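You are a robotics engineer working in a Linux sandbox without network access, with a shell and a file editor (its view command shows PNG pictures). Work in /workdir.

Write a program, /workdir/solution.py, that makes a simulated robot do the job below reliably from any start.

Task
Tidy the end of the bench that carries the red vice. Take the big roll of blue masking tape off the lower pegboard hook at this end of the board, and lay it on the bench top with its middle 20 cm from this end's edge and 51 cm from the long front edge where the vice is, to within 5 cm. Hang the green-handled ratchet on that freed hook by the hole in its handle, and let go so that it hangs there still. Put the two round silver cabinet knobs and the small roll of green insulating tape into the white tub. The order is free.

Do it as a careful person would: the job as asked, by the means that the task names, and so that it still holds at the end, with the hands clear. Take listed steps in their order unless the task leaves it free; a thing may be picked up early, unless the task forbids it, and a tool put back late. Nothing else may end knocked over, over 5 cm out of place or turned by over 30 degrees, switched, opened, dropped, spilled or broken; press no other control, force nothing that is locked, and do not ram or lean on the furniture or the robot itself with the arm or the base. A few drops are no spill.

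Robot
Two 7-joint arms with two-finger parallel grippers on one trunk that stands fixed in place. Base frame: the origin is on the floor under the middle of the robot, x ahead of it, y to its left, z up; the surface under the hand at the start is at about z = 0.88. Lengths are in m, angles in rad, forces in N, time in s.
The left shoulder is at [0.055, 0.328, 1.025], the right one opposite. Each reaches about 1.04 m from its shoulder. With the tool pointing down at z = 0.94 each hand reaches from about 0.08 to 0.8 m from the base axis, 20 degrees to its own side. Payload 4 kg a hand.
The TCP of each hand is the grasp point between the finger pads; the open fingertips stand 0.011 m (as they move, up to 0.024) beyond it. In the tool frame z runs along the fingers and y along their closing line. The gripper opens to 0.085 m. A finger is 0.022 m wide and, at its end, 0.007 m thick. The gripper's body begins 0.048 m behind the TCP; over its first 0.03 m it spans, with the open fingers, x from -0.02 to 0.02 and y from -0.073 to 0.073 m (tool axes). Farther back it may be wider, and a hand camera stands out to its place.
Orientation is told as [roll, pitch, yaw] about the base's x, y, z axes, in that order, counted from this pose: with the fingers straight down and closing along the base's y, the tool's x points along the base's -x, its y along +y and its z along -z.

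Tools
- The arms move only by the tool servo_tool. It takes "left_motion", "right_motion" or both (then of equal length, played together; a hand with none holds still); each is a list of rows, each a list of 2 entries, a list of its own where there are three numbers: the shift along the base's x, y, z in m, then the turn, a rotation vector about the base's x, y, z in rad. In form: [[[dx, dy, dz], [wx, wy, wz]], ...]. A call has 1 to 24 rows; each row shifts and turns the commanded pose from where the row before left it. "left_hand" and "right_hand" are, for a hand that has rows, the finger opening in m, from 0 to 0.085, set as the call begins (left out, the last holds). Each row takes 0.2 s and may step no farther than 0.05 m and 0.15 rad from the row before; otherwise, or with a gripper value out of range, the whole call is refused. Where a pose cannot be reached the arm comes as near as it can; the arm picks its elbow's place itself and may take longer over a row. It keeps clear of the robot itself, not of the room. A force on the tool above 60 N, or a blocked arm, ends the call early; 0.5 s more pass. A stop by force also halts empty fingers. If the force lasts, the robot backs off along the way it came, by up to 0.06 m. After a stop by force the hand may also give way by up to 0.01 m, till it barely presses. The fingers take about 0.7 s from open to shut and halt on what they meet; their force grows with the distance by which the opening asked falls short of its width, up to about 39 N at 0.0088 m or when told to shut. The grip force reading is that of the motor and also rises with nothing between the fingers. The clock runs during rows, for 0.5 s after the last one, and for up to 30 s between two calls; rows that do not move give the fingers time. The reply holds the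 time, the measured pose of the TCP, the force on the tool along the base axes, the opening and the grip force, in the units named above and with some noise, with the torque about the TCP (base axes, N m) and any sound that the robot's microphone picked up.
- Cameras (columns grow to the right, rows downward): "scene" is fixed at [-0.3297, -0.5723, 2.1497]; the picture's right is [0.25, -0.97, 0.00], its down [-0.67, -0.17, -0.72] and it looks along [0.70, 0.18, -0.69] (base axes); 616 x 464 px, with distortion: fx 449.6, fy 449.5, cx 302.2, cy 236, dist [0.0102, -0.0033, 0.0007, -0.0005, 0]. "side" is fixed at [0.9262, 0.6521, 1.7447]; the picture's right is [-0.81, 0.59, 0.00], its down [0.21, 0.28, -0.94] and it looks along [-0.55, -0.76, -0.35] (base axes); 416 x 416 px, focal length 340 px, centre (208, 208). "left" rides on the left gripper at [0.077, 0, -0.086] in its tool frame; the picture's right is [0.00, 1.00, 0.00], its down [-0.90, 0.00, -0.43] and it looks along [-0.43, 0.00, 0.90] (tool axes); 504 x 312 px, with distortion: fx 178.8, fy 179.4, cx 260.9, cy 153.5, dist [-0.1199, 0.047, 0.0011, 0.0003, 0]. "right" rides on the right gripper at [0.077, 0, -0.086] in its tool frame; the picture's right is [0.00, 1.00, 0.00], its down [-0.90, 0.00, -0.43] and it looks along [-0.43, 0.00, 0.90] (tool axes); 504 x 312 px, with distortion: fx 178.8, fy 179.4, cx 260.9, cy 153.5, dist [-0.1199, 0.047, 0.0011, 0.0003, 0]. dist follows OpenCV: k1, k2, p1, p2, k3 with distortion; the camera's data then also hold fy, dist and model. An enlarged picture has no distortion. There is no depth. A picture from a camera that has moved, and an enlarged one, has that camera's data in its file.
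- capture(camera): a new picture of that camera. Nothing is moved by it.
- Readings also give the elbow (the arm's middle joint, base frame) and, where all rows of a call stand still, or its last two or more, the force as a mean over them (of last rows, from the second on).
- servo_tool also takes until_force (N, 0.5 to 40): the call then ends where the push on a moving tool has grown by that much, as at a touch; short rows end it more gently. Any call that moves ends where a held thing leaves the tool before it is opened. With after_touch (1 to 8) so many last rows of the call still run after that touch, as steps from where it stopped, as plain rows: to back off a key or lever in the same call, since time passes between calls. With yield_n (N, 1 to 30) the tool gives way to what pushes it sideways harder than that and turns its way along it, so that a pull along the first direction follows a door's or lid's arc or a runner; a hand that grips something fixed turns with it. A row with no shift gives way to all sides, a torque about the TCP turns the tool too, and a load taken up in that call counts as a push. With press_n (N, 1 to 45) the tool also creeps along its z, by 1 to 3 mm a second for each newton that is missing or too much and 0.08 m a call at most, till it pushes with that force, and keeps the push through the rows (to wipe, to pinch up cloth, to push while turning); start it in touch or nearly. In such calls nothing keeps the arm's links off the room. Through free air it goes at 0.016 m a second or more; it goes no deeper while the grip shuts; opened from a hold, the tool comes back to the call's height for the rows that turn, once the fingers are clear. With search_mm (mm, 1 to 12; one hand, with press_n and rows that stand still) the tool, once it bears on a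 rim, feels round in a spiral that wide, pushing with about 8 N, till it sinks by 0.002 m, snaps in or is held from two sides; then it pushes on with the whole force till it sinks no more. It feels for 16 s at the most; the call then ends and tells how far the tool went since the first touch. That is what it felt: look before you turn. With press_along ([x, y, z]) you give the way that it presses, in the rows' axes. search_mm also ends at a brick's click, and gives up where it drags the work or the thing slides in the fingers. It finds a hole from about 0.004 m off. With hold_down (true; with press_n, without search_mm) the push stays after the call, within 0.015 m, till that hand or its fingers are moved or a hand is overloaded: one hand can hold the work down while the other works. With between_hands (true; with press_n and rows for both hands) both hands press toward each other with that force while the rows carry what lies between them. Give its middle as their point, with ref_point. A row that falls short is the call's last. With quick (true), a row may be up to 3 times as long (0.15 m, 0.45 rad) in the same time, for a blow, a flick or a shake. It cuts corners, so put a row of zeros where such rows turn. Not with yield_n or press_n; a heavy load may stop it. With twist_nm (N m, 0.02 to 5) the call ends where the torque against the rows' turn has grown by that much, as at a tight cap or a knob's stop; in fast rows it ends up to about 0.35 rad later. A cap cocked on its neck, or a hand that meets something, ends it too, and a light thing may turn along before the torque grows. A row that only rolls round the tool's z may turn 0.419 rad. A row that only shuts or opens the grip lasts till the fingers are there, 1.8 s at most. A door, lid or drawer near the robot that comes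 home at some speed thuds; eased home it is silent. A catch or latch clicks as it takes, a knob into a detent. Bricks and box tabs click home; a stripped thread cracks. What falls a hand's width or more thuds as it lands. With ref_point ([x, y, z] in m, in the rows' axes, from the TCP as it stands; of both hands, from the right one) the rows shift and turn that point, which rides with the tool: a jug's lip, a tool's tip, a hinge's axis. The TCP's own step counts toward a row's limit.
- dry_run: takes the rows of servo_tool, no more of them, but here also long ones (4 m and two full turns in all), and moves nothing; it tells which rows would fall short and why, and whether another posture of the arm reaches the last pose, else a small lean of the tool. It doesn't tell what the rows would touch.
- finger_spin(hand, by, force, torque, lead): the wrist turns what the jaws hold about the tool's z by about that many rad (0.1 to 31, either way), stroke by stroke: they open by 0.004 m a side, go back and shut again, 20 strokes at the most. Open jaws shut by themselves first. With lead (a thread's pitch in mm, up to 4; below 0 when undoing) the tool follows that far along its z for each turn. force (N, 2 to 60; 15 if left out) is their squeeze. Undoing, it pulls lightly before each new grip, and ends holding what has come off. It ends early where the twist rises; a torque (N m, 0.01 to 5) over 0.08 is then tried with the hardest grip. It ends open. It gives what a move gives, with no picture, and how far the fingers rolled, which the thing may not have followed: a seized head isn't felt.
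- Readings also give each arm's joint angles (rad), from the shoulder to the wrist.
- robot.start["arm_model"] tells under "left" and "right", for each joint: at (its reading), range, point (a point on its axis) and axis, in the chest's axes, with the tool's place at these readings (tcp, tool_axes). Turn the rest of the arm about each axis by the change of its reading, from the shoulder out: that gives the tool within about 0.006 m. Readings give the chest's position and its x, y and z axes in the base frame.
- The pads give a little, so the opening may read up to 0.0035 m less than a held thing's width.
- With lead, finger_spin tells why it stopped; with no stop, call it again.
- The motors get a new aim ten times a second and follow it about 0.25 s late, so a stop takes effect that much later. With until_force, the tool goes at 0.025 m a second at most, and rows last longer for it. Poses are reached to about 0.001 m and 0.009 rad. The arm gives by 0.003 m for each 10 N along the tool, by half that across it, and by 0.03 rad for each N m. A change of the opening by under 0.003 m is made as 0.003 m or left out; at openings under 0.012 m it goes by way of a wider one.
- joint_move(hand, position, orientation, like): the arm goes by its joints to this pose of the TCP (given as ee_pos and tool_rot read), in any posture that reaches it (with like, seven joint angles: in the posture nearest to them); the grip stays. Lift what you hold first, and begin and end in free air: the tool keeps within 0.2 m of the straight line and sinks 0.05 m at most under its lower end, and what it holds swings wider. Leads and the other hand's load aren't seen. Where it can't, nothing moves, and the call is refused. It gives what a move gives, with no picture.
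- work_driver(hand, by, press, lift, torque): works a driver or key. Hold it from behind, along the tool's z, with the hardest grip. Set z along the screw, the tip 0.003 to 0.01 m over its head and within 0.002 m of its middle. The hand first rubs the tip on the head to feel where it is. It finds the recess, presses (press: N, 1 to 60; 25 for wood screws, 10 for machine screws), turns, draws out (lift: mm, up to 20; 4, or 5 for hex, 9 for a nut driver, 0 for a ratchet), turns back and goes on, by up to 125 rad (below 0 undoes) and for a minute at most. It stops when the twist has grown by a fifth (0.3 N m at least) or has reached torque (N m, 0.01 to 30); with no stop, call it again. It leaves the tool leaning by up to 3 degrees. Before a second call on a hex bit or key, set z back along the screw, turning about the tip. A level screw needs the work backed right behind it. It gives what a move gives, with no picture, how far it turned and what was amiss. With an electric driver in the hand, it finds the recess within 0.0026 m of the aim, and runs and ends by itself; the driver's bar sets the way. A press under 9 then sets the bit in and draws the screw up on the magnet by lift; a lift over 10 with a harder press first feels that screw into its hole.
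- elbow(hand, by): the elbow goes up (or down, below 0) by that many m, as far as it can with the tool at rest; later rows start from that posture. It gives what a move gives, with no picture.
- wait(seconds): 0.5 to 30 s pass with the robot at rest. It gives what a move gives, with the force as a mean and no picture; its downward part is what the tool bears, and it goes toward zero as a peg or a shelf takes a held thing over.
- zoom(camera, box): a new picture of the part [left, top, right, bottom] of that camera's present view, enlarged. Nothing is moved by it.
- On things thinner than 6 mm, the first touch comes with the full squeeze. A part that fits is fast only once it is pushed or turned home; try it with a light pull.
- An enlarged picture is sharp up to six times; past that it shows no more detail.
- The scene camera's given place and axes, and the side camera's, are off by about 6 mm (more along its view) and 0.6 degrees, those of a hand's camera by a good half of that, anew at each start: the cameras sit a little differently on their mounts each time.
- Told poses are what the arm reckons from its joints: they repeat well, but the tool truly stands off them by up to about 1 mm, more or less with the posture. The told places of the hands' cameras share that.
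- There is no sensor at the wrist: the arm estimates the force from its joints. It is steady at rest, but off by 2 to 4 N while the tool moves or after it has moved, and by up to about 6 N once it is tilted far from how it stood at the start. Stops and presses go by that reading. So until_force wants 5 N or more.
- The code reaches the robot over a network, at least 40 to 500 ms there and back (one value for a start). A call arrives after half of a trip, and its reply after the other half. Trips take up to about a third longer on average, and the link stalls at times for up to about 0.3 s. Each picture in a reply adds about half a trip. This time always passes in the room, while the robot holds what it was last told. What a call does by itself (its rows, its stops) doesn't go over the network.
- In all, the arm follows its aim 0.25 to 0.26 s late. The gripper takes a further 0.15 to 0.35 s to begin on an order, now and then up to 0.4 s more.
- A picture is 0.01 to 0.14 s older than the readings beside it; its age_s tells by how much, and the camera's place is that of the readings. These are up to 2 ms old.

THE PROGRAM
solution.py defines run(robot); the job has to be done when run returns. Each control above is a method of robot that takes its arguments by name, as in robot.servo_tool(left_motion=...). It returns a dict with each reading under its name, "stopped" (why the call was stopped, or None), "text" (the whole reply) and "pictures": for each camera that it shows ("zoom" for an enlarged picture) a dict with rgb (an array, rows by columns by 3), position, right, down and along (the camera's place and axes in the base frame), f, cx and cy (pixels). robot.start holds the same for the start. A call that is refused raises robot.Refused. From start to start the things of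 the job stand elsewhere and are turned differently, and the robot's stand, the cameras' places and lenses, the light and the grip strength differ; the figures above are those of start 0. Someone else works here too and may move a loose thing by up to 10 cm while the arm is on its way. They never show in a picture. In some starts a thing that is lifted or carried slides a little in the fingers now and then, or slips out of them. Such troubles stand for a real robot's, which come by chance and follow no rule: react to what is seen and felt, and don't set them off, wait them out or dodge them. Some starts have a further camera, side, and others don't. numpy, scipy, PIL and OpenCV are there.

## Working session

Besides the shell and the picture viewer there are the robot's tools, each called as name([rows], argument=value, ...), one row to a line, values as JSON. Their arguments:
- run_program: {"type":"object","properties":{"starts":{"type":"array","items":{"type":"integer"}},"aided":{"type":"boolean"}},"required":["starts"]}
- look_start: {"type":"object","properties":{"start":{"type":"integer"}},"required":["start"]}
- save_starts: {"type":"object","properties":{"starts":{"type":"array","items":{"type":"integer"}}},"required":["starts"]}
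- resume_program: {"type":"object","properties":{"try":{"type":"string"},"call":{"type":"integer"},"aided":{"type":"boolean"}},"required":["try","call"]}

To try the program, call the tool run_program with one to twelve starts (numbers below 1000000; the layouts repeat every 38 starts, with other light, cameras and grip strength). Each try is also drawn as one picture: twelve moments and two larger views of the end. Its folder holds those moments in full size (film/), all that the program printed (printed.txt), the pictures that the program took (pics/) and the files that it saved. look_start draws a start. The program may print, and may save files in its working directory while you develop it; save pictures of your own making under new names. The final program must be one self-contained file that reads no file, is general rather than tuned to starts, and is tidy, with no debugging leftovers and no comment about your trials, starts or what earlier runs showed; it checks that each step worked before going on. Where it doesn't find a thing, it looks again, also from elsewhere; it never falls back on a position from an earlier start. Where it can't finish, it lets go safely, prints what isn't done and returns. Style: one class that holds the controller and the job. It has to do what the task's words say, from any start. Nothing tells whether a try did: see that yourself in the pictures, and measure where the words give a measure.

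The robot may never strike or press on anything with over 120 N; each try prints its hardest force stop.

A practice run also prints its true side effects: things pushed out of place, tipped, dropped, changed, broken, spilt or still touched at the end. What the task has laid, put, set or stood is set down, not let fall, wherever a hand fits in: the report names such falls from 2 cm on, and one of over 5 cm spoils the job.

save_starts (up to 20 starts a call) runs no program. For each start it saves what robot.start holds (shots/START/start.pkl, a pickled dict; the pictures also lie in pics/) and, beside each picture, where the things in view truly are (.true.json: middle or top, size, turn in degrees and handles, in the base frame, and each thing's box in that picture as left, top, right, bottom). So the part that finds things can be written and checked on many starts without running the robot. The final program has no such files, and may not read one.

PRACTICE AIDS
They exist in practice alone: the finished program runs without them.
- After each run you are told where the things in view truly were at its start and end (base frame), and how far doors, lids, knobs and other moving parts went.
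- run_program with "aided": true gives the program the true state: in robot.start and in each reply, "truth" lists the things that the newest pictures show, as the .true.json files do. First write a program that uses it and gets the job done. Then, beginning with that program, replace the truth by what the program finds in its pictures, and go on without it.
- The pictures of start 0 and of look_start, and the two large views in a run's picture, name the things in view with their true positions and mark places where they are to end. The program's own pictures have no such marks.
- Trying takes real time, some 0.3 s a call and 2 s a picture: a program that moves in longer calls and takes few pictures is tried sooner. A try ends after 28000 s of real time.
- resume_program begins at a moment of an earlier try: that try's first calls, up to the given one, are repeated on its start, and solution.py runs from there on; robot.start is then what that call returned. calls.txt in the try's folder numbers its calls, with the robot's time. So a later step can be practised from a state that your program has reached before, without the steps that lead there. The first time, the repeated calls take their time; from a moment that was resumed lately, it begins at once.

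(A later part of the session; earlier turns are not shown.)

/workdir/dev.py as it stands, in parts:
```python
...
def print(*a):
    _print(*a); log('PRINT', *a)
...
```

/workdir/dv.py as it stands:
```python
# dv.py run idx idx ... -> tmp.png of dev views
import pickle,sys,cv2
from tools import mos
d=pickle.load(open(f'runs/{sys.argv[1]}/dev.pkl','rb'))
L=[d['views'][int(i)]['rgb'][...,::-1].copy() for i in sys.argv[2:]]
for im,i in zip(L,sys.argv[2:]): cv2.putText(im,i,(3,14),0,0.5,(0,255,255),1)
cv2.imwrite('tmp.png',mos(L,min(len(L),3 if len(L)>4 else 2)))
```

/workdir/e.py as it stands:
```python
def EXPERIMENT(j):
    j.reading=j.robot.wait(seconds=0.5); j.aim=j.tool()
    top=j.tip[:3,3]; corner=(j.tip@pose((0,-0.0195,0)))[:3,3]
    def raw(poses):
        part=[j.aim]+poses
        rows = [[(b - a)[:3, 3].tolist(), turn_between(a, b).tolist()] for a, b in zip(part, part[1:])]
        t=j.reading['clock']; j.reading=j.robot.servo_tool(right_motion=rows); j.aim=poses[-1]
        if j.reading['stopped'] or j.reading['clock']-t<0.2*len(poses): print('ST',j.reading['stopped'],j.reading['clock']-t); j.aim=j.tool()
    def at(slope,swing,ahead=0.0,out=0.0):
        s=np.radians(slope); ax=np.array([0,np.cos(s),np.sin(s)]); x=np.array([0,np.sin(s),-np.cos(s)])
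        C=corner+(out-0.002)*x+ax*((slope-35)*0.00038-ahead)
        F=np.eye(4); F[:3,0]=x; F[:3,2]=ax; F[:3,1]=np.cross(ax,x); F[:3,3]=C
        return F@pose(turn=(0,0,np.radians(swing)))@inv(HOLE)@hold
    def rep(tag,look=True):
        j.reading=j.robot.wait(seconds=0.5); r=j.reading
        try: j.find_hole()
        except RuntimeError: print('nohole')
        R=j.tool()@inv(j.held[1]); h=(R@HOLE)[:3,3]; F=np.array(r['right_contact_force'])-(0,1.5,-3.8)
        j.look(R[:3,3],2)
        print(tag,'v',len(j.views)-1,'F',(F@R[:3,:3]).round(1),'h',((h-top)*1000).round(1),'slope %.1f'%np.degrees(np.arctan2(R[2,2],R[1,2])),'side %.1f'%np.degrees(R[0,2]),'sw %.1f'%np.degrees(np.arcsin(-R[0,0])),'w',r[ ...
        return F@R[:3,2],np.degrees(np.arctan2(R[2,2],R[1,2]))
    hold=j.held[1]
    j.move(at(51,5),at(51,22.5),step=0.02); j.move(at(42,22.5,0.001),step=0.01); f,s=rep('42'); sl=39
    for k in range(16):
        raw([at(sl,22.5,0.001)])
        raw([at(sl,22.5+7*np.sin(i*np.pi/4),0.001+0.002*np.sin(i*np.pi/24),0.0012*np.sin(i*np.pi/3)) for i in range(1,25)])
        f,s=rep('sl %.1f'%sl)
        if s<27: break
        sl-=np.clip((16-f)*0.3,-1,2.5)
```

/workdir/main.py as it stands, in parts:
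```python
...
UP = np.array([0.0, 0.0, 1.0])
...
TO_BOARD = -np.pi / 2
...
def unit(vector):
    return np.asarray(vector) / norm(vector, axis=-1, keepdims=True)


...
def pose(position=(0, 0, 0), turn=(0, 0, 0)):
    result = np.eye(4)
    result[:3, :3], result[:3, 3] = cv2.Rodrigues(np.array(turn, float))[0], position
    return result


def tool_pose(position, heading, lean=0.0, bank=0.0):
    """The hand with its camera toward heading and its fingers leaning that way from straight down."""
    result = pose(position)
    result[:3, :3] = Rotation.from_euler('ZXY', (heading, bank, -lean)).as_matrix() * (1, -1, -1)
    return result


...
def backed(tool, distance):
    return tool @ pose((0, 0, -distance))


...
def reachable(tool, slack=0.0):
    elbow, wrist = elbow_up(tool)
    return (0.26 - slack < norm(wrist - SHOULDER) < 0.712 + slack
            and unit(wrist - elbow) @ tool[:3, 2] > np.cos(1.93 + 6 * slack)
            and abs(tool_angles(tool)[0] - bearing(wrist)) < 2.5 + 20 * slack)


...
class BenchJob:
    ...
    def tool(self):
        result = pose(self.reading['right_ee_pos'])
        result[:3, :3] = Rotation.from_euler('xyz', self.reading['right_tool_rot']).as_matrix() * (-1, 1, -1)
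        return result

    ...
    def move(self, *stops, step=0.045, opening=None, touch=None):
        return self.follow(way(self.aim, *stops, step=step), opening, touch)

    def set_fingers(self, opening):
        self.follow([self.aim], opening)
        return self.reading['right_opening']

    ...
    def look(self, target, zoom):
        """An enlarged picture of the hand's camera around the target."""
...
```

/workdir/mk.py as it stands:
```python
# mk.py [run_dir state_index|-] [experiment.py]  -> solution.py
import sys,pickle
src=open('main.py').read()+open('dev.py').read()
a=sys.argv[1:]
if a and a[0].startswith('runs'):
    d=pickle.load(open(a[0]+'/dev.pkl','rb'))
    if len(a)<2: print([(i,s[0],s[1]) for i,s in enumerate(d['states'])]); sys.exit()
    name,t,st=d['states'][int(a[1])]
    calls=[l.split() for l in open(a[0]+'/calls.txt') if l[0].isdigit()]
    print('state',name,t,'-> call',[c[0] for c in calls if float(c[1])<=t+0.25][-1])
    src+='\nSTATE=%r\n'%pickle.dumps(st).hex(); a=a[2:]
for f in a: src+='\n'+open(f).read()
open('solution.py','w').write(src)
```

resume_program(try="runs/034_start1", call=118)

```text
start 1: the program ran to its end; ended at 400 s after 87 calls; force stops 0; side effects: ratchet is still touched; picture: runs/040_start1/film.png
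truly, at the start (base frame, m): masking tape middle [0.402, -0.794, 1.591], turned -11.0 degrees; ratchet middle [0.396, -0.448, 0.896], turned 44.0 degrees; bottom right pegboard hook top [0.402, -0.761, 1.629], turned 180.0 degrees; insulating tape middle [0.438, -0.289, 0.889], turned -11.0 degrees; weighing tub inside top [0.643, -0.212, 0.883], turned -114.0 degrees; cabinet knob middle [0.345, -0.33, 0.892], turned -28.0 degrees; cabinet knob middle [0.451, -0.172, 0.892], turned -45.0 degrees; vice jaw middle [0.34, -0.097, 0.958], slid to 0.0 (shut 0.0, open 0.064); weighing tub middle [0.643, -0.212, 0.905], turned -114.0 degrees; vice screw handle middle [0.316, -0.007, 0.93], turned to 0.0 degrees (shut 0.0, open 3840.0); bench grinder wheels middle [0.77, -0.43, 1.005], turned to 0.0 degrees (shut 0.0, open 180.0)
truly, at the end (base frame, m): 
truly, parts that move: vice jaw slides from 0 (shut) to 64 (open) mm: 0 at the start, 0 to 0 on the way, 0 at the end; vice screw handle turns from 0 (shut) to 3840 (open) degrees: 0 at the start, 0 to 0 on the way, 0 at the end; bench grinder wheels turns from 0 (shut) to 180 (open) degrees: 0 at the start, 0 to 0 on the way, 0 at the end
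42 v 1 F [-3.8  0.8  0.7] h [ -0.2  -6.9 -14.9] slope 41.4 side -0.3 sw 22.8 w 0.0151
sl 39.0 v 3 F [ 0.3 -0.1  4.6] h [  0.4  -8.3 -14.8] slope 39.5 side -0.0 sw 21.2 w 0.0151
sl 36.5 v 5 F [-1.9  0.9  9.6] h [  0.   -7.  -14.9] slope 37.5 side 0.1 sw 21.7 w 0.0151
sl 34.6 v 7 F [-5.   0.  11.3] h [  0.   -7.4 -15.3] slope 36.1 side 0.2 sw 21.9 w 0.0157
sl 33.2 v 9 F [-6.   0.3 17. ] h [ -0.4  -7.  -15.4] slope 35.9 side 0.6 sw 22.0 w 0.0157
sl 33.5 v 11 F [-5.1  0.5 14.6] h [  0.3  -7.6 -15. ] slope 35.9 side 0.5 sw 22.2 w 0.0157
sl 33.0 v 13 F [-4.7  0.6 16.3] h [ -0.2  -7.1 -15.4] slope 36.0 side 0.3 sw 22.1 w 0.0157
sl 33.1 v 15 F [-4.9  1.1 16.5] h [ -0.   -7.6 -15.1] slope 36.0 side 0.2 sw 21.9 w 0.0157
sl 33.3 v 17 F [-5.6 -1.  13. ] h [ -0.2  -6.9 -15.4] slope 36.0 side 0.1 sw 22.1 w 0.0157
sl 32.4 v 19 F [-5.7  0.9 18.3] h [ -0.2  -7.1 -15.4] slope 36.0 side 0.4 sw 22.2 w 0.0157
sl 33.1 v 21 F [-5.8 -0.1 15.5] h [ -0.1  -7.4 -15.3] slope 36.0 side 0.5 sw 22.0 w 0.0157
sl 32.9 v 23 F [-4.7 -0.6 17.1] h [ -0.   -7.6 -15.2] slope 36.3 side 0.5 sw 22.0 w 0.0157
sl 33.2 v 25 F [-6.1 -0.1 14.8] h [ -0.1  -7.2 -15. ] slope 35.9 side 0.5 sw 21.8 w 0.0157
sl 32.9 v 27 F [-4.4  1.3 14.8] h [  0.1  -7.5 -15.2] slope 36.2 side 0.6 sw 21.9 w 0.0157
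sl 32.5 v 29 F [-5.6 -0.4 15.4] h [  0.1  -7.6 -15.2] slope 36.3 side 0.6 sw 22.1 w 0.0157
sl 32.4 v 31 F [-5.7  0.3 16.6] h [  0.   -7.5 -15.3] slope 36.3 side 0.6 sw 22.2 w 0.0157
sl 32.5 v 33 F [-4.8 -0.3 15.6] h [ -0.1  -7.4 -15. ] slope 36.3 side 0.7 sw 22.2 w 0.0157
```

View /workdir/start0/pics/000_scene.png

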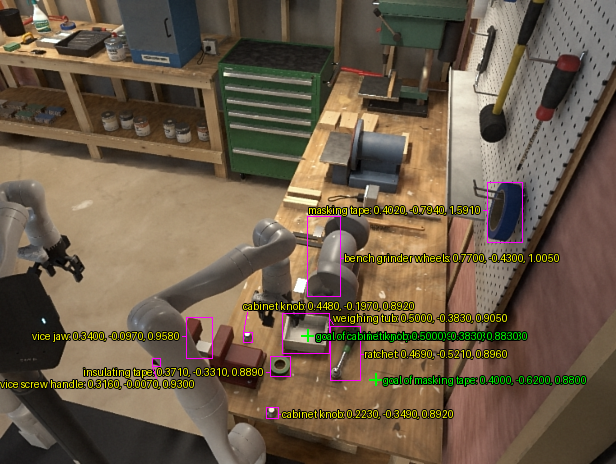

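```bash
cd /workdir; python3 dv.py 040_start1 0 1 4 5 12 13 30 31; cat shots/0/pics/*scene*.true.json | head -c 2500
```

```text
{"time_s": 0.0, "things": [{"name": "masking tape", "centre": [0.402, -0.794, 1.591], "size": [0.112, 0.112, 0.025], "yaw": -11.0, "tilt": 93, "foot_top_z": [1.522, 1.66], "box": [487, 182, 522, 242]}, {"name": "ratchet", "centre": [0.469, -0.521, 0.896], "size": [0.199, 0.034, 0.032], "yaw": 169.0, "tilt": 0, "foot_top_z": [0.88, 0.912], "handles": [[0.521, -0.531, 0.892]], "box": [330, 326, 360, 380]}, {"name": "bottom right pegboard hook", "top": [0.402, -0.761, 1.629], "size": [0.006, 0.042], "yaw": 180.0}, {"name": "insulating tape", "centre": [0.371, -0.331, 0.889], "size": [0.062, 0.062, 0.019], "yaw": -139.0, "tilt": 0, "foot_top_z": [0.88, 0.899], "box": [270, 356, 290, 376]}, {"name": "weighing tub inside", "top": [0.5, -0.383, 0.883], "size": [0.118, 0.098], "yaw": -84.0}, {"name": "cabinet knob", "centre": [0.448, -0.197, 0.892], "size": [0.032, 0.031, 0.025], "yaw": 44.0, "tilt": 0, "foot_top_z": [0.88, 0.905], "box": [243, 332, 252, 342]}, {"name": "cabinet knob", "centre": [0.223, -0.349, 0.892], "size": [0.032, 0.031, 0.025], "yaw": 155.0, "tilt": 0, "foot_top_z": [0.88, 0.905], "box": [266, 407, 278, 418]}, {"name": "weighing tub", "centre": [0.5, -0.383, 0.905], "size": [0.13, 0.11, 0.05], "yaw": -84.0, "tilt": 0, "foot_top_z": [0.88, 0.93], "box": [282, 313, 329, 353]}, {"name": "vice jaw", "centre": [0.34, -0.097, 0.958], "moves": "slides", "axis": [0.0, -1.0, 0.0], "now": 0.0, "shut_open": [0.0, 0.064], "box": [186, 317, 212, 358]}, {"name": "vice screw handle", "centre": [0.316, -0.007, 0.93], "handles": [[0.27, 0.02, 0.93]], "moves": "turns", "axis": [0.0, -1.0, 0.0], "pivot": [0.34, -0.03, 0.93], "now": 0.0, "shut_open":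 [0.0, 3840.0], "box": [152, 358, 160, 366]}, {"name": "bench grinder wheels", "centre": [0.77, -0.43, 1.005], "moves": "turns", "axis": [-1.0, 0.0, 0.0], "pivot": [0.77, -0.43, 1.005], "now": 0.0, "shut_open": [0.0, 180.0], "box": [307, 216, 340, 296]}]}
```

View /workdir/tmp.png

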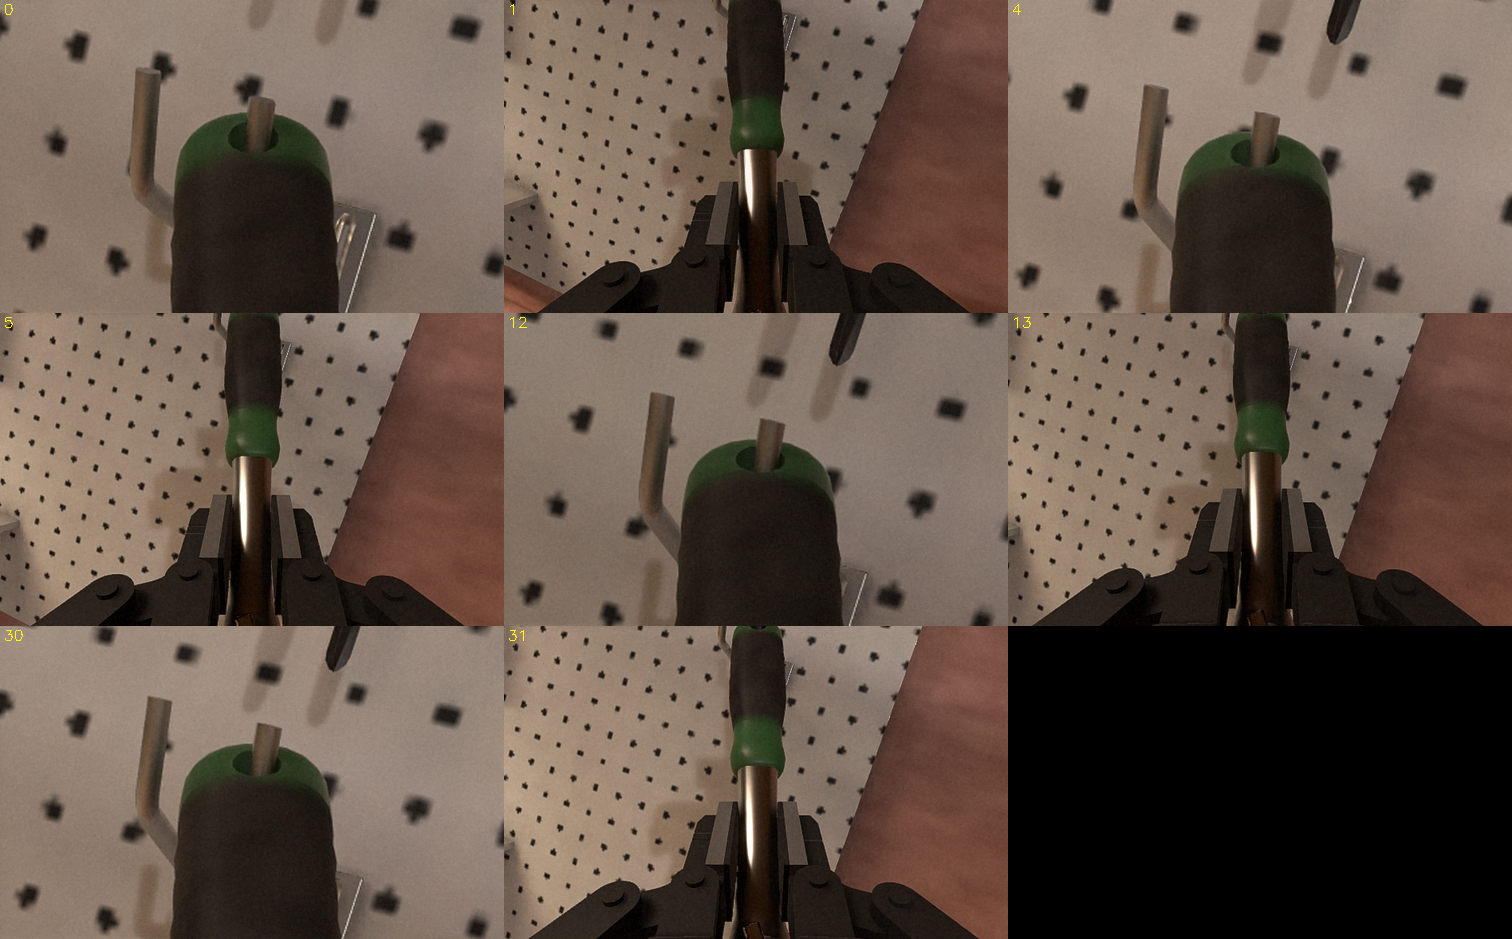

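```bash
cd /workdir && python3 - <<'EOF'
s=open('e.py').read()
s=s[:s.index("    for k in range(16):")].replace("        j.look(R[:3,3],2)\n","")
s+='''    for k in range(14):
        for _ in range(2):
            raw([at(s+o,22.5,0.001) for _ in range(6) for o in (-1.5,-4,-1.5,1)])
        j.move(at(s-0.5,22.5,0.001))
        f,s2=rep('s %.1f'%s)
        s=s2 if f>1.5 else s2-1
        if s<27: break
'''
open('e.py','w').write(s)
EOF
python3 mk.py runs/034_start1 2 e.py
```

```text
state end 258.4 -> call 118
```

resume_program(try="runs/034_start1", call=118)

```text
start 1: the program ran to its end; ended at 456 s after 76 calls; force stops 0; side effects: ratchet is still touched; picture: runs/041_start1/film.png
truly, at the start (base frame, m): masking tape middle [0.402, -0.794, 1.591], turned -11.0 degrees; ratchet middle [0.396, -0.448, 0.896], turned 44.0 degrees; bottom right pegboard hook top [0.402, -0.761, 1.629], turned 180.0 degrees; insulating tape middle [0.438, -0.289, 0.889], turned -11.0 degrees; weighing tub inside top [0.643, -0.212, 0.883], turned -114.0 degrees; cabinet knob middle [0.345, -0.33, 0.892], turned -28.0 degrees; cabinet knob middle [0.451, -0.172, 0.892], turned -45.0 degrees; vice jaw middle [0.34, -0.097, 0.958], slid to 0.0 (shut 0.0, open 0.064); weighing tub middle [0.643, -0.212, 0.905], turned -114.0 degrees; vice screw handle middle [0.316, -0.007, 0.93], turned to 0.0 degrees (shut 0.0, open 3840.0); bench grinder wheels middle [0.77, -0.43, 1.005], turned to 0.0 degrees (shut 0.0, open 180.0)
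truly, at the end (base frame, m): 
truly, parts that move: vice jaw slides from 0 (shut) to 64 (open) mm: 0 at the start, 0 to 0 on the way, 0 at the end; vice screw handle turns from 0 (shut) to 3840 (open) degrees: 0 at the start, 0 to 0 on the way, 0 at the end; bench grinder wheels turns from 0 (shut) to 180 (open) degrees: 0 at the start, 0 to 0 on the way, 0 at the end
42 v 0 F [-3.8  0.8  0.7] h [ -0.2  -6.9 -14.9] slope 41.4 side -0.3 sw 22.8 w 0.0151
s 41.4 v 1 F [-1.4 -1.1  6.2] h [  0.3  -6.5 -14.4] slope 41.1 side -0.4 sw 22.5 w 0.0151
s 41.1 v 2 F [-2.1 -0.5  4.4] h [  0.2  -6.4 -14.2] slope 40.9 side -0.2 sw 22.7 w 0.0157
s 40.9 v 3 F [-0.3 -0.3  1.8] h [ -0.   -7.5 -14.5] slope 39.5 side -0.4 sw 22.5 w 0.0157
s 39.5 v 4 F [-0.3 -2.1  4.2] h [  0.1  -6.3 -14.6] slope 39.2 side -0.4 sw 22.6 w 0.0157
s 39.2 v 5 F [-1.3 -2.4  3.6] h [  0.1  -7.  -14.4] slope 38.9 side -0.4 sw 22.6 w 0.0157
s 38.9 v 6 F [-1.6 -0.9 -3.2] h [ -0.1  -7.1 -14.9] slope 37.5 side -0.4 sw 22.6 w 0.0157
s 36.5 v 7 F [-1.9 -2.2  5.4] h [ -0.1  -7.2 -15.3] slope 36.7 side -0.1 sw 22.5 w 0.0157
s 36.7 v 8 F [-0.9 -2.6  6.5] h [  0.1  -7.4 -15.2] slope 36.6 side -0.1 sw 22.6 w 0.0157
s 36.6 v 9 F [ 0.3 -3.1  4.9] h [ -0.   -7.2 -15.3] slope 36.7 side -0.2 sw 22.6 w 0.0157
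s 36.7 v 10 F [ 0.4 -1.8  4.2] h [ -0.   -7.1 -15.2] slope 36.7 side -0.2 sw 22.6 w 0.0157
s 36.7 v 11 F [-0.7 -2.3  4. ] h [ -0.2  -7.6 -14.8] slope 36.8 side -0.2 sw 22.4 w 0.0157
s 36.8 v 12 F [-1.  -1.8  3.5] h [ -0.2  -7.3 -14.8] slope 36.7 side -0.1 sw 22.4 w 0.0157
s 36.7 v 13 F [-0.4 -3.5  4.4] h [ -0.1  -7.4 -14.9] slope 36.8 side -0.0 sw 22.4 w 0.0157
s 36.8 v 14 F [-0.8 -2.5  4.5] h [  0.   -7.4 -14.8] slope 36.6 side -0.1 sw 22.6 w 0.0157
```

```bash
cd /workdir; python3 - <<'EOF'
s=open('e.py').read()
s=s[:s.index("    j.move(at(51,5),at(51,22.5)")]
s+='''    last=5
    for sw in (-22.5,-27,-18,18,22.5,27,67.5):
        if not reachable(at(45,sw),0.01): print(sw,'unreachable'); continue
        j.move(at(50,last),at(50,sw),step=0.02); last=sw
        j.move(at(45,sw,0.002),step=0.01)
        for sl in np.arange(43,24,-1.0):
            raw([at(sl,sw,0.002,o) for o in (0.001,0,-0.001,0)])
            j.reading=j.robot.wait(seconds=0.5); R=j.tool()@inv(hold)
            if (np.array(j.reading['right_contact_force'])-(0,1.5,-3.8))@R[:3,2]>4: break
        rep('sw %d sl %d'%(sw,sl))
        if sl<30: break
'''
open('e.py','w').write(s)
EOF
python3 mk.py runs/034_start1 2 e.py
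```

```text
state end 258.4 -> call 118
```

resume_program(try="runs/034_start1", call=118)

```text
start 1: the program ran to its end; ended at 341 s after 66 calls; force stops 0; side effects: ratchet is still touched; picture: runs/042_start1/film.png
truly, at the start (base frame, m): masking tape middle [0.402, -0.794, 1.591], turned -11.0 degrees; ratchet middle [0.396, -0.448, 0.896], turned 44.0 degrees; bottom right pegboard hook top [0.402, -0.761, 1.629], turned 180.0 degrees; insulating tape middle [0.438, -0.289, 0.889], turned -11.0 degrees; weighing tub inside top [0.643, -0.212, 0.883], turned -114.0 degrees; cabinet knob middle [0.345, -0.33, 0.892], turned -28.0 degrees; cabinet knob middle [0.451, -0.172, 0.892], turned -45.0 degrees; vice jaw middle [0.34, -0.097, 0.958], slid to 0.0 (shut 0.0, open 0.064); weighing tub middle [0.643, -0.212, 0.905], turned -114.0 degrees; vice screw handle middle [0.316, -0.007, 0.93], turned to 0.0 degrees (shut 0.0, open 3840.0); bench grinder wheels middle [0.77, -0.43, 1.005], turned to 0.0 degrees (shut 0.0, open 180.0)
truly, at the end (base frame, m): 
truly, parts that move: vice jaw slides from 0 (shut) to 64 (open) mm: 0 at the start, 0 to 0 on the way, 0 at the end; vice screw handle turns from 0 (shut) to 3840 (open) degrees: 0 at the start, 0 to 0 on the way, 0 at the end; bench grinder wheels turns from 0 (shut) to 180 (open) degrees: 0 at the start, 0 to 0 on the way, 0 at the end
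sw -22 sl 39 v 0 F [-4.8 -1.5  7.8] h [ -0.1  -7.6 -15. ] slope 39.5 side -0.4 sw -22.6 w 0.0151
-27 unreachable
sw -18 sl 41 v 1 F [-0.9 -0.2  6.7] h [  0.1  -7.5 -14.4] slope 41.3 side -0.4 sw -17.9 w 0.0151
sw 18 sl 41 v 2 F [-2.7  0.6  6.2] h [ -0.1  -6.8 -14.9] slope 41.4 side -0.3 sw 18.0 w 0.0151
sw 22 sl 40 v 3 F [-3.5 -2.1  7.2] h [ -0.1  -6.6 -15. ] slope 40.2 side -0.4 sw 22.7 w 0.0151
sw 27 sl 40 v 4 F [-1.9 -1.6  7.6] h [ -0.1  -7.  -14.8] slope 40.2 side -0.2 sw 26.7 w 0.0151
sw 67 sl 43 v 5 F [-6.3  2.7  4.8] h [ 0.1 -3.5 -9. ] slope 42.2 side -2.9 sw 66.7 w 0.0157
```

```bash
cd /workdir && python3 - <<'EOF'
s=open('e.py').read()
s=s[:s.index("    last=5")]
s+='''    j.move(at(51,5),at(51,24),step=0.02); j.move(at(42,24,0.002),step=0.01); rep('held')
    j.held=None; j.set_fingers(0.036)
    j.move(j.aim @ pose((0.012, 0, -0.06)), j.aim @ pose((0.012, 0, -0.09)), step=0.015)
    off=unit((0,1,1))
    seated=tool_pose(top-0.012*UP,TO_BOARD,np.radians(92))@pose((0.011,0,-0.024)); above=pose(0.035*off)@seated
    def see():
        j.move(backed(above,0.1)); j.robot.wait(seconds=2); j.look(top-(0,-0.03,0.07),2); j.look(top-(0,0,0.01),6)
    see()
    for f in (20,30,40):
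        j.move(above,step=0.03,opening=0.012)
        j.move(pose(-0.028*off)@seated,step=0.004,touch=f); r=j.robot.wait(seconds=0.5)
        print(f,r['right_contact_force'],((np.array(r['right_ee_pos'])-seated[:3,3])*1000).round(1)); j.look(top,3)
        j.move(above); see()
'''
open('e.py','w').write(s)
EOF
python3 mk.py runs/034_start1 2 e.py
```

```text
state end 258.4 -> call 118
```

resume_program(try="runs/034_start1", call=118)

```text
start 1: the program ran to its end; ended at 311 s after 39 calls; force stops 0; side effects: none; picture: runs/043_start1/film.png
truly, at the start (base frame, m): masking tape middle [0.402, -0.794, 1.591], turned -11.0 degrees; ratchet middle [0.396, -0.448, 0.896], turned 44.0 degrees; bottom right pegboard hook top [0.402, -0.761, 1.629], turned 180.0 degrees; insulating tape middle [0.438, -0.289, 0.889], turned -11.0 degrees; weighing tub inside top [0.643, -0.212, 0.883], turned -114.0 degrees; cabinet knob middle [0.345, -0.33, 0.892], turned -28.0 degrees; cabinet knob middle [0.451, -0.172, 0.892], turned -45.0 degrees; vice jaw middle [0.34, -0.097, 0.958], slid to 0.0 (shut 0.0, open 0.064); weighing tub middle [0.643, -0.212, 0.905], turned -114.0 degrees; vice screw handle middle [0.316, -0.007, 0.93], turned to 0.0 degrees (shut 0.0, open 3840.0); bench grinder wheels middle [0.77, -0.43, 1.005], turned to 0.0 degrees (shut 0.0, open 180.0)
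truly, at the end (base frame, m): 
truly, parts that move: vice jaw slides from 0 (shut) to 64 (open) mm: 0 at the start, 0 to 0 on the way, 0 at the end; vice screw handle turns from 0 (shut) to 3840 (open) degrees: 0 at the start, 0 to 0 on the way, 0 at the end; bench grinder wheels turns from 0 (shut) to 180 (open) degrees: 0 at the start, 0 to 0 on the way, 0 at the end
held v 0 F [-5.2  0.4  2.1] h [  0.   -7.2 -14.5] slope 41.0 side -0.6 sw 23.9 w 0.0151
20 [0.9, 3.5, -0.6] [-1.1  0.2 -0.6]
30 [-0.4, 5.3, 2.1] [-0.1 -0.7  0.2]
40 [2.3, 7.2, 0.8] [ 0.1  0.  -0.7]
```

```bash
cd /workdir && python3 dv.py 043_start1 0 1 2 3 4 5 6 7 8 9 10 11
```

```text
(no output)
```

View /workdir/tmp.png

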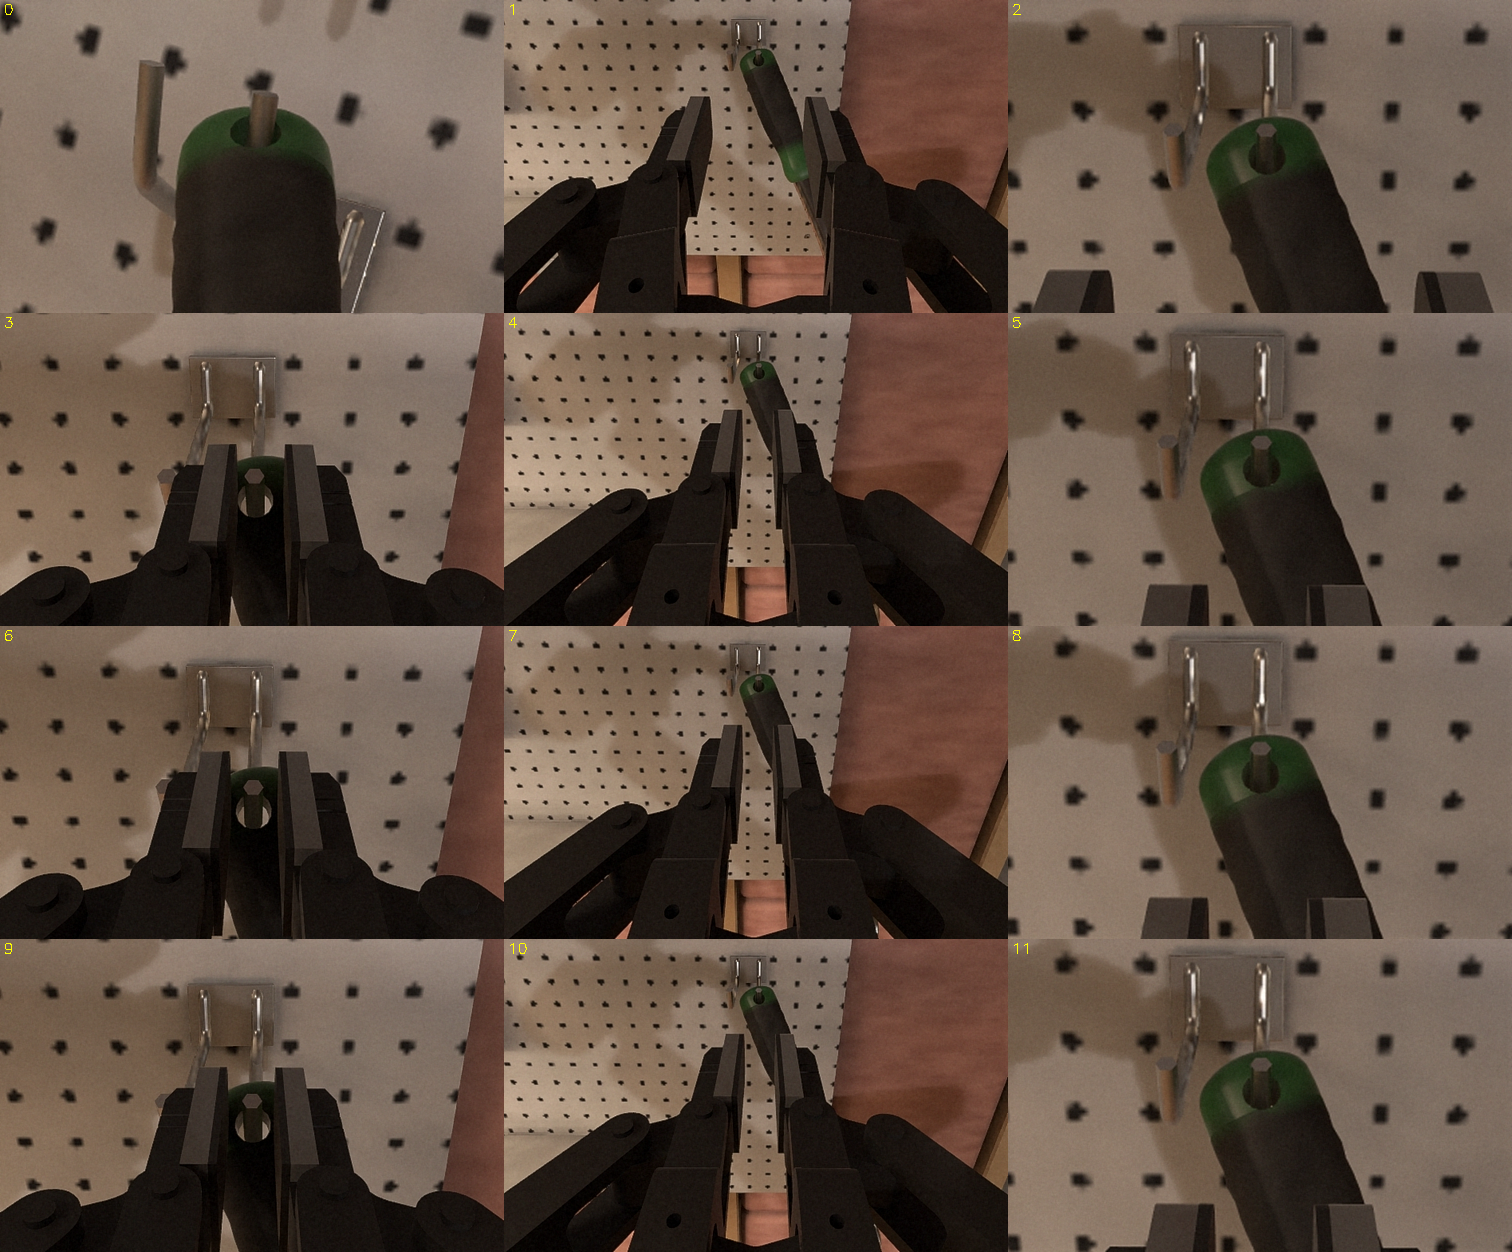

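```bash
cd /workdir && grep 'stopped' runs/043_start1/log.txt | cut -c1-130; python3 - <<'EOF'
s=open('e.py').read()
s=s[:s.index("    off=unit((0,1,1))")]
s+='''    off=np.array([0,np.cos(0.66),np.sin(0.66)])
    seated=tool_pose(top+(-0.0005,-0.005,-0.0068),TO_BOARD,np.radians(92))@pose((0.011,0,-0.024)); above=pose(0.03*off)@seated
    def see():
        j.move(pose(-0.04*UP)@backed(above,0.12),opening=0.085); j.robot.wait(seconds=2); j.look(top-(0,-0.03,0.07),2); j.look(top-(0,0,0.01),6)
    see()
    for f in (15,25,35):
        j.move(above,step=0.03,opening=0.008); j.set_fingers(0.008)
        j.move(pose(-0.028*off)@seated,step=0.004,touch=f); r=j.robot.wait(seconds=0.5)
        print(f,r['right_contact_force'],((np.array(r['right_ee_pos'])-seated[:3,3])*1000).round(1)); j.look(top,3)
        j.move(above); see()
'''
open('e.py','w').write(s)
EOF
python3 mk.py runs/034_start1 2 e.py
```

```text
  mv t=279.4 (0.3899 -0.7011 1.6448) hlb [-90.0, 93.0, 1.0] err [-1.3 20.1 18.9] w 0.0115 F [0.6, 4.5, -0.5] q [-0.2, 0.2, 0.0, 0.
  mv t=292.3 (0.3909 -0.7021 1.6456) hlb [-90.0, 92.0, 0.0] err [-0.3 19.1 19.7] w 0.0115 F [0.6, 6.7, 0.2] q [-0.2, 0.2, 0.1, 0.7
  mv t=304.5 (0.3914 -0.7013 1.6450) hlb [-89.0, 93.0, 1.0] err [ 0.2 19.9 19.1] w 0.0115 F [2.0, 7.1, 0.2] q [-0.1, 0.2, 0.1, 0.7
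state end 258.4 -> call 118
```

resume_program(try="runs/034_start1", call=118)

```text
start 1: the program ran to its end; ended at 313 s after 42 calls; force stops 0; side effects: none; picture: runs/044_start1/film.png
truly, at the start (base frame, m): masking tape middle [0.402, -0.794, 1.591], turned -11.0 degrees; ratchet middle [0.396, -0.448, 0.896], turned 44.0 degrees; bottom right pegboard hook top [0.402, -0.761, 1.629], turned 180.0 degrees; insulating tape middle [0.438, -0.289, 0.889], turned -11.0 degrees; weighing tub inside top [0.643, -0.212, 0.883], turned -114.0 degrees; cabinet knob middle [0.345, -0.33, 0.892], turned -28.0 degrees; cabinet knob middle [0.451, -0.172, 0.892], turned -45.0 degrees; vice jaw middle [0.34, -0.097, 0.958], slid to 0.0 (shut 0.0, open 0.064); weighing tub middle [0.643, -0.212, 0.905], turned -114.0 degrees; vice screw handle middle [0.316, -0.007, 0.93], turned to 0.0 degrees (shut 0.0, open 3840.0); bench grinder wheels middle [0.77, -0.43, 1.005], turned to 0.0 degrees (shut 0.0, open 180.0)
truly, at the end (base frame, m): 
truly, parts that move: vice jaw slides from 0 (shut) to 64 (open) mm: 0 at the start, 0 to 0 on the way, 0 at the end; vice screw handle turns from 0 (shut) to 3840 (open) degrees: 0 at the start, 0 to 0 on the way, 0 at the end; bench grinder wheels turns from 0 (shut) to 180 (open) degrees: 0 at the start, 0 to 0 on the way, 0 at the end
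held v 0 F [-5.2  0.4  2.1] h [  0.   -7.2 -14.5] slope 41.0 side -0.6 sw 23.9 w 0.0151
15 [1.4, 2.9, 1.3] [-0.8  0.5 -0.4]
25 [-0.2, 7.0, -0.2] [-0.1  0.1  0.3]
35 [1.1, 7.2, -0.4] [-0.4 -0.1 -0. ]
```

```bash
cd /workdir && python3 dv.py 044_start1 0 1 2 3 4 5 6 7 8 9 10 11
```

```text
(no output)
```

View /workdir/tmp.png

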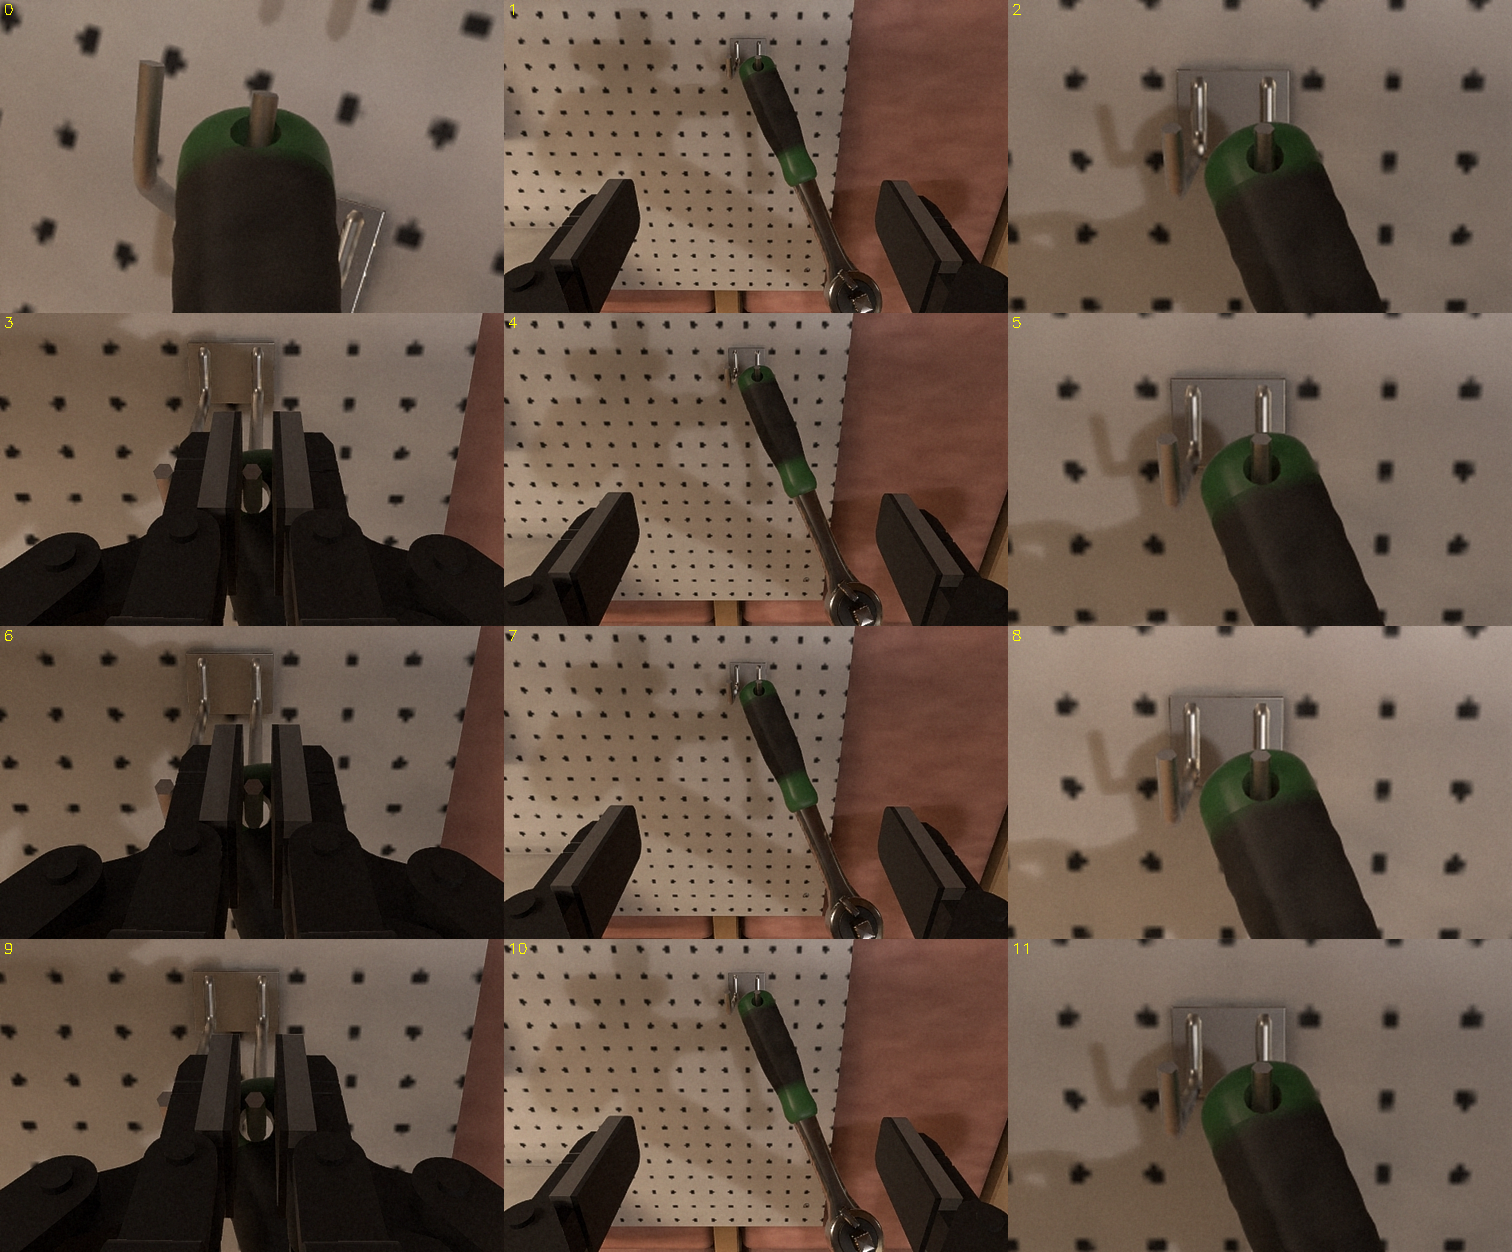

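```bash
cd /workdir && python3 - <<'EOF'
s=open('e.py').read()
s=s[:s.index("    def see():")]
s+='''    def see():
        j.move(backed(above,0.12),pose((0.05,0.08,-0.25))@backed(above,0.14)); j.robot.wait(seconds=1)
        for cam in ('scene','side','right'):
            th=j.robot.capture(camera=cam)['truth']; th=th['things'] if isinstance(th,dict) else th
            t=[t for t in th if t['name']=='ratchet']
            if t: print(cam,t[0]['centre'],t[0]['handles'],t[0]['tilt'],t[0]['yaw']); break
        j.move(backed(above,0.12))
    see()
    for f,dz in ((20,0),(40,0),(40,0.003),(40,-0.003)):
        sh=pose(dz*np.array([0,-off[2],off[1]]))
        j.move(sh@above,step=0.03,opening=0.008); j.set_fingers(0.008)
        j.move(sh@pose(-0.028*off)@seated,step=0.004,touch=f); r=j.reading
        print(f,dz,r['right_contact_force'],((np.array(r['right_ee_pos'])-seated[:3,3])*1000).round(1))
        j.move(above); see()
'''
open('e.py','w').write(s)
EOF
python3 mk.py runs/034_start1 2 e.py
```

```text
state end 258.4 -> call 118
```

resume_program(try="runs/034_start1", call=118, aided=true)

```text
start 1: the program ran to its end; ended at 334 s after 54 calls; force stops 0; side effects: none; picture: runs/045_start1/film.png
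truly, at the start (base frame, m): masking tape middle [0.402, -0.794, 1.591], turned -11.0 degrees; ratchet middle [0.396, -0.448, 0.896], turned 44.0 degrees; bottom right pegboard hook top [0.402, -0.761, 1.629], turned 180.0 degrees; insulating tape middle [0.438, -0.289, 0.889], turned -11.0 degrees; weighing tub inside top [0.643, -0.212, 0.883], turned -114.0 degrees; cabinet knob middle [0.345, -0.33, 0.892], turned -28.0 degrees; cabinet knob middle [0.451, -0.172, 0.892], turned -45.0 degrees; vice jaw middle [0.34, -0.097, 0.958], slid to 0.0 (shut 0.0, open 0.064); weighing tub middle [0.643, -0.212, 0.905], turned -114.0 degrees; vice screw handle middle [0.316, -0.007, 0.93], turned to 0.0 degrees (shut 0.0, open 3840.0); bench grinder wheels middle [0.77, -0.43, 1.005], turned to 0.0 degrees (shut 0.0, open 180.0)
truly, at the end (base frame, m): 
truly, parts that move: vice jaw slides from 0 (shut) to 64 (open) mm: 0 at the start, 0 to 0 on the way, 0 at the end; vice screw handle turns from 0 (shut) to 3840 (open) degrees: 0 at the start, 0 to 0 on the way, 0 at the end; bench grinder wheels turns from 0 (shut) to 180 (open) degrees: 0 at the start, 0 to 0 on the way, 0 at the end
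held v 0 F [-5.2  0.4  2.1] h [  0.   -7.2 -14.5] slope 41.0 side -0.6 sw 23.9 w 0.0151
20 0 [1.5, 6.8, -1.0] [-0.9  0.6 -0.6]
40 0 [0.6, 8.4, 0.9] [-0.4  0.6 -1. ]
40 0.003 [0.7, 7.5, 1.1] [-1.4 -2.8  2.4]
40 -0.003 [1.7, 8.4, -0.9] [-0.3  1.  -2.8]
```

```bash
cd /workdir && python3 - <<'EOF'
s=open('e.py').read()
i=s.index("    def see():"); k=s.index("    see()\n")
s=s[:i]+'''    def see():
        j.move(backed(above,0.12),opening=0.085); mid=top+(-0.03,0.05,-0.08)
        for eye,h in (((0.50,-0.50,1.56),TO_BOARD-0.2),((0.22,-0.53,1.56),TO_BOARD+0.9)):
            j.move(tool_pose(np.add(eye,(0,0,-0.09)),h,1.75)); j.look(mid,2)
        j.move(backed(above,0.16),backed(above,0.12))
'''+s[k:]
open('e.py','w').write(s)
EOF
python3 mk.py runs/034_start1 2 e.py
```

```text
state end 258.4 -> call 118
```

resume_program(try="runs/034_start1", call=118)

```text
start 1: the program ran to its end; ended at 349 s after 54 calls; force stops 0; side effects: none; picture: runs/046_start1/film.png
truly, at the start (base frame, m): masking tape middle [0.402, -0.794, 1.591], turned -11.0 degrees; ratchet middle [0.396, -0.448, 0.896], turned 44.0 degrees; bottom right pegboard hook top [0.402, -0.761, 1.629], turned 180.0 degrees; insulating tape middle [0.438, -0.289, 0.889], turned -11.0 degrees; weighing tub inside top [0.643, -0.212, 0.883], turned -114.0 degrees; cabinet knob middle [0.345, -0.33, 0.892], turned -28.0 degrees; cabinet knob middle [0.451, -0.172, 0.892], turned -45.0 degrees; vice jaw middle [0.34, -0.097, 0.958], slid to 0.0 (shut 0.0, open 0.064); weighing tub middle [0.643, -0.212, 0.905], turned -114.0 degrees; vice screw handle middle [0.316, -0.007, 0.93], turned to 0.0 degrees (shut 0.0, open 3840.0); bench grinder wheels middle [0.77, -0.43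, 1.005], turned to 0.0 degrees (shut 0.0, open 180.0)
truly, at the end (base frame, m): 
truly, parts that move: vice jaw slides from 0 (shut) to 64 (open) mm: 0 at the start, 0 to 0 on the way, 0 at the end; vice screw handle turns from 0 (shut) to 3840 (open) degrees: 0 at the start, 0 to 0 on the way, 0 at the end; bench grinder wheels turns from 0 (shut) to 180 (open) degrees: 0 at the start, 0 to 0 on the way, 0 at the end
held v 0 F [-5.7 -0.2  1.8] h [ -0.1  -7.1 -14.8] slope 41.1 side -0.5 sw 24.0 w 0.0151
20 0 [1.6, 6.3, -0.5] [-0.7  0.7 -0.7]
40 0 [2.0, 9.5, 0.2] [-1.2  0.2 -0.6]
40 0.003 [4.5, 4.8, 1.6] [ 0.4 -3.1  2.8]
40 -0.003 [0.4, 6.4, 1.1] [-1.2  1.3 -3. ]
```

```bash
cd /workdir && python3 dv.py 046_start1 1 2 3 4 9 10
```

```text
(no output)
```

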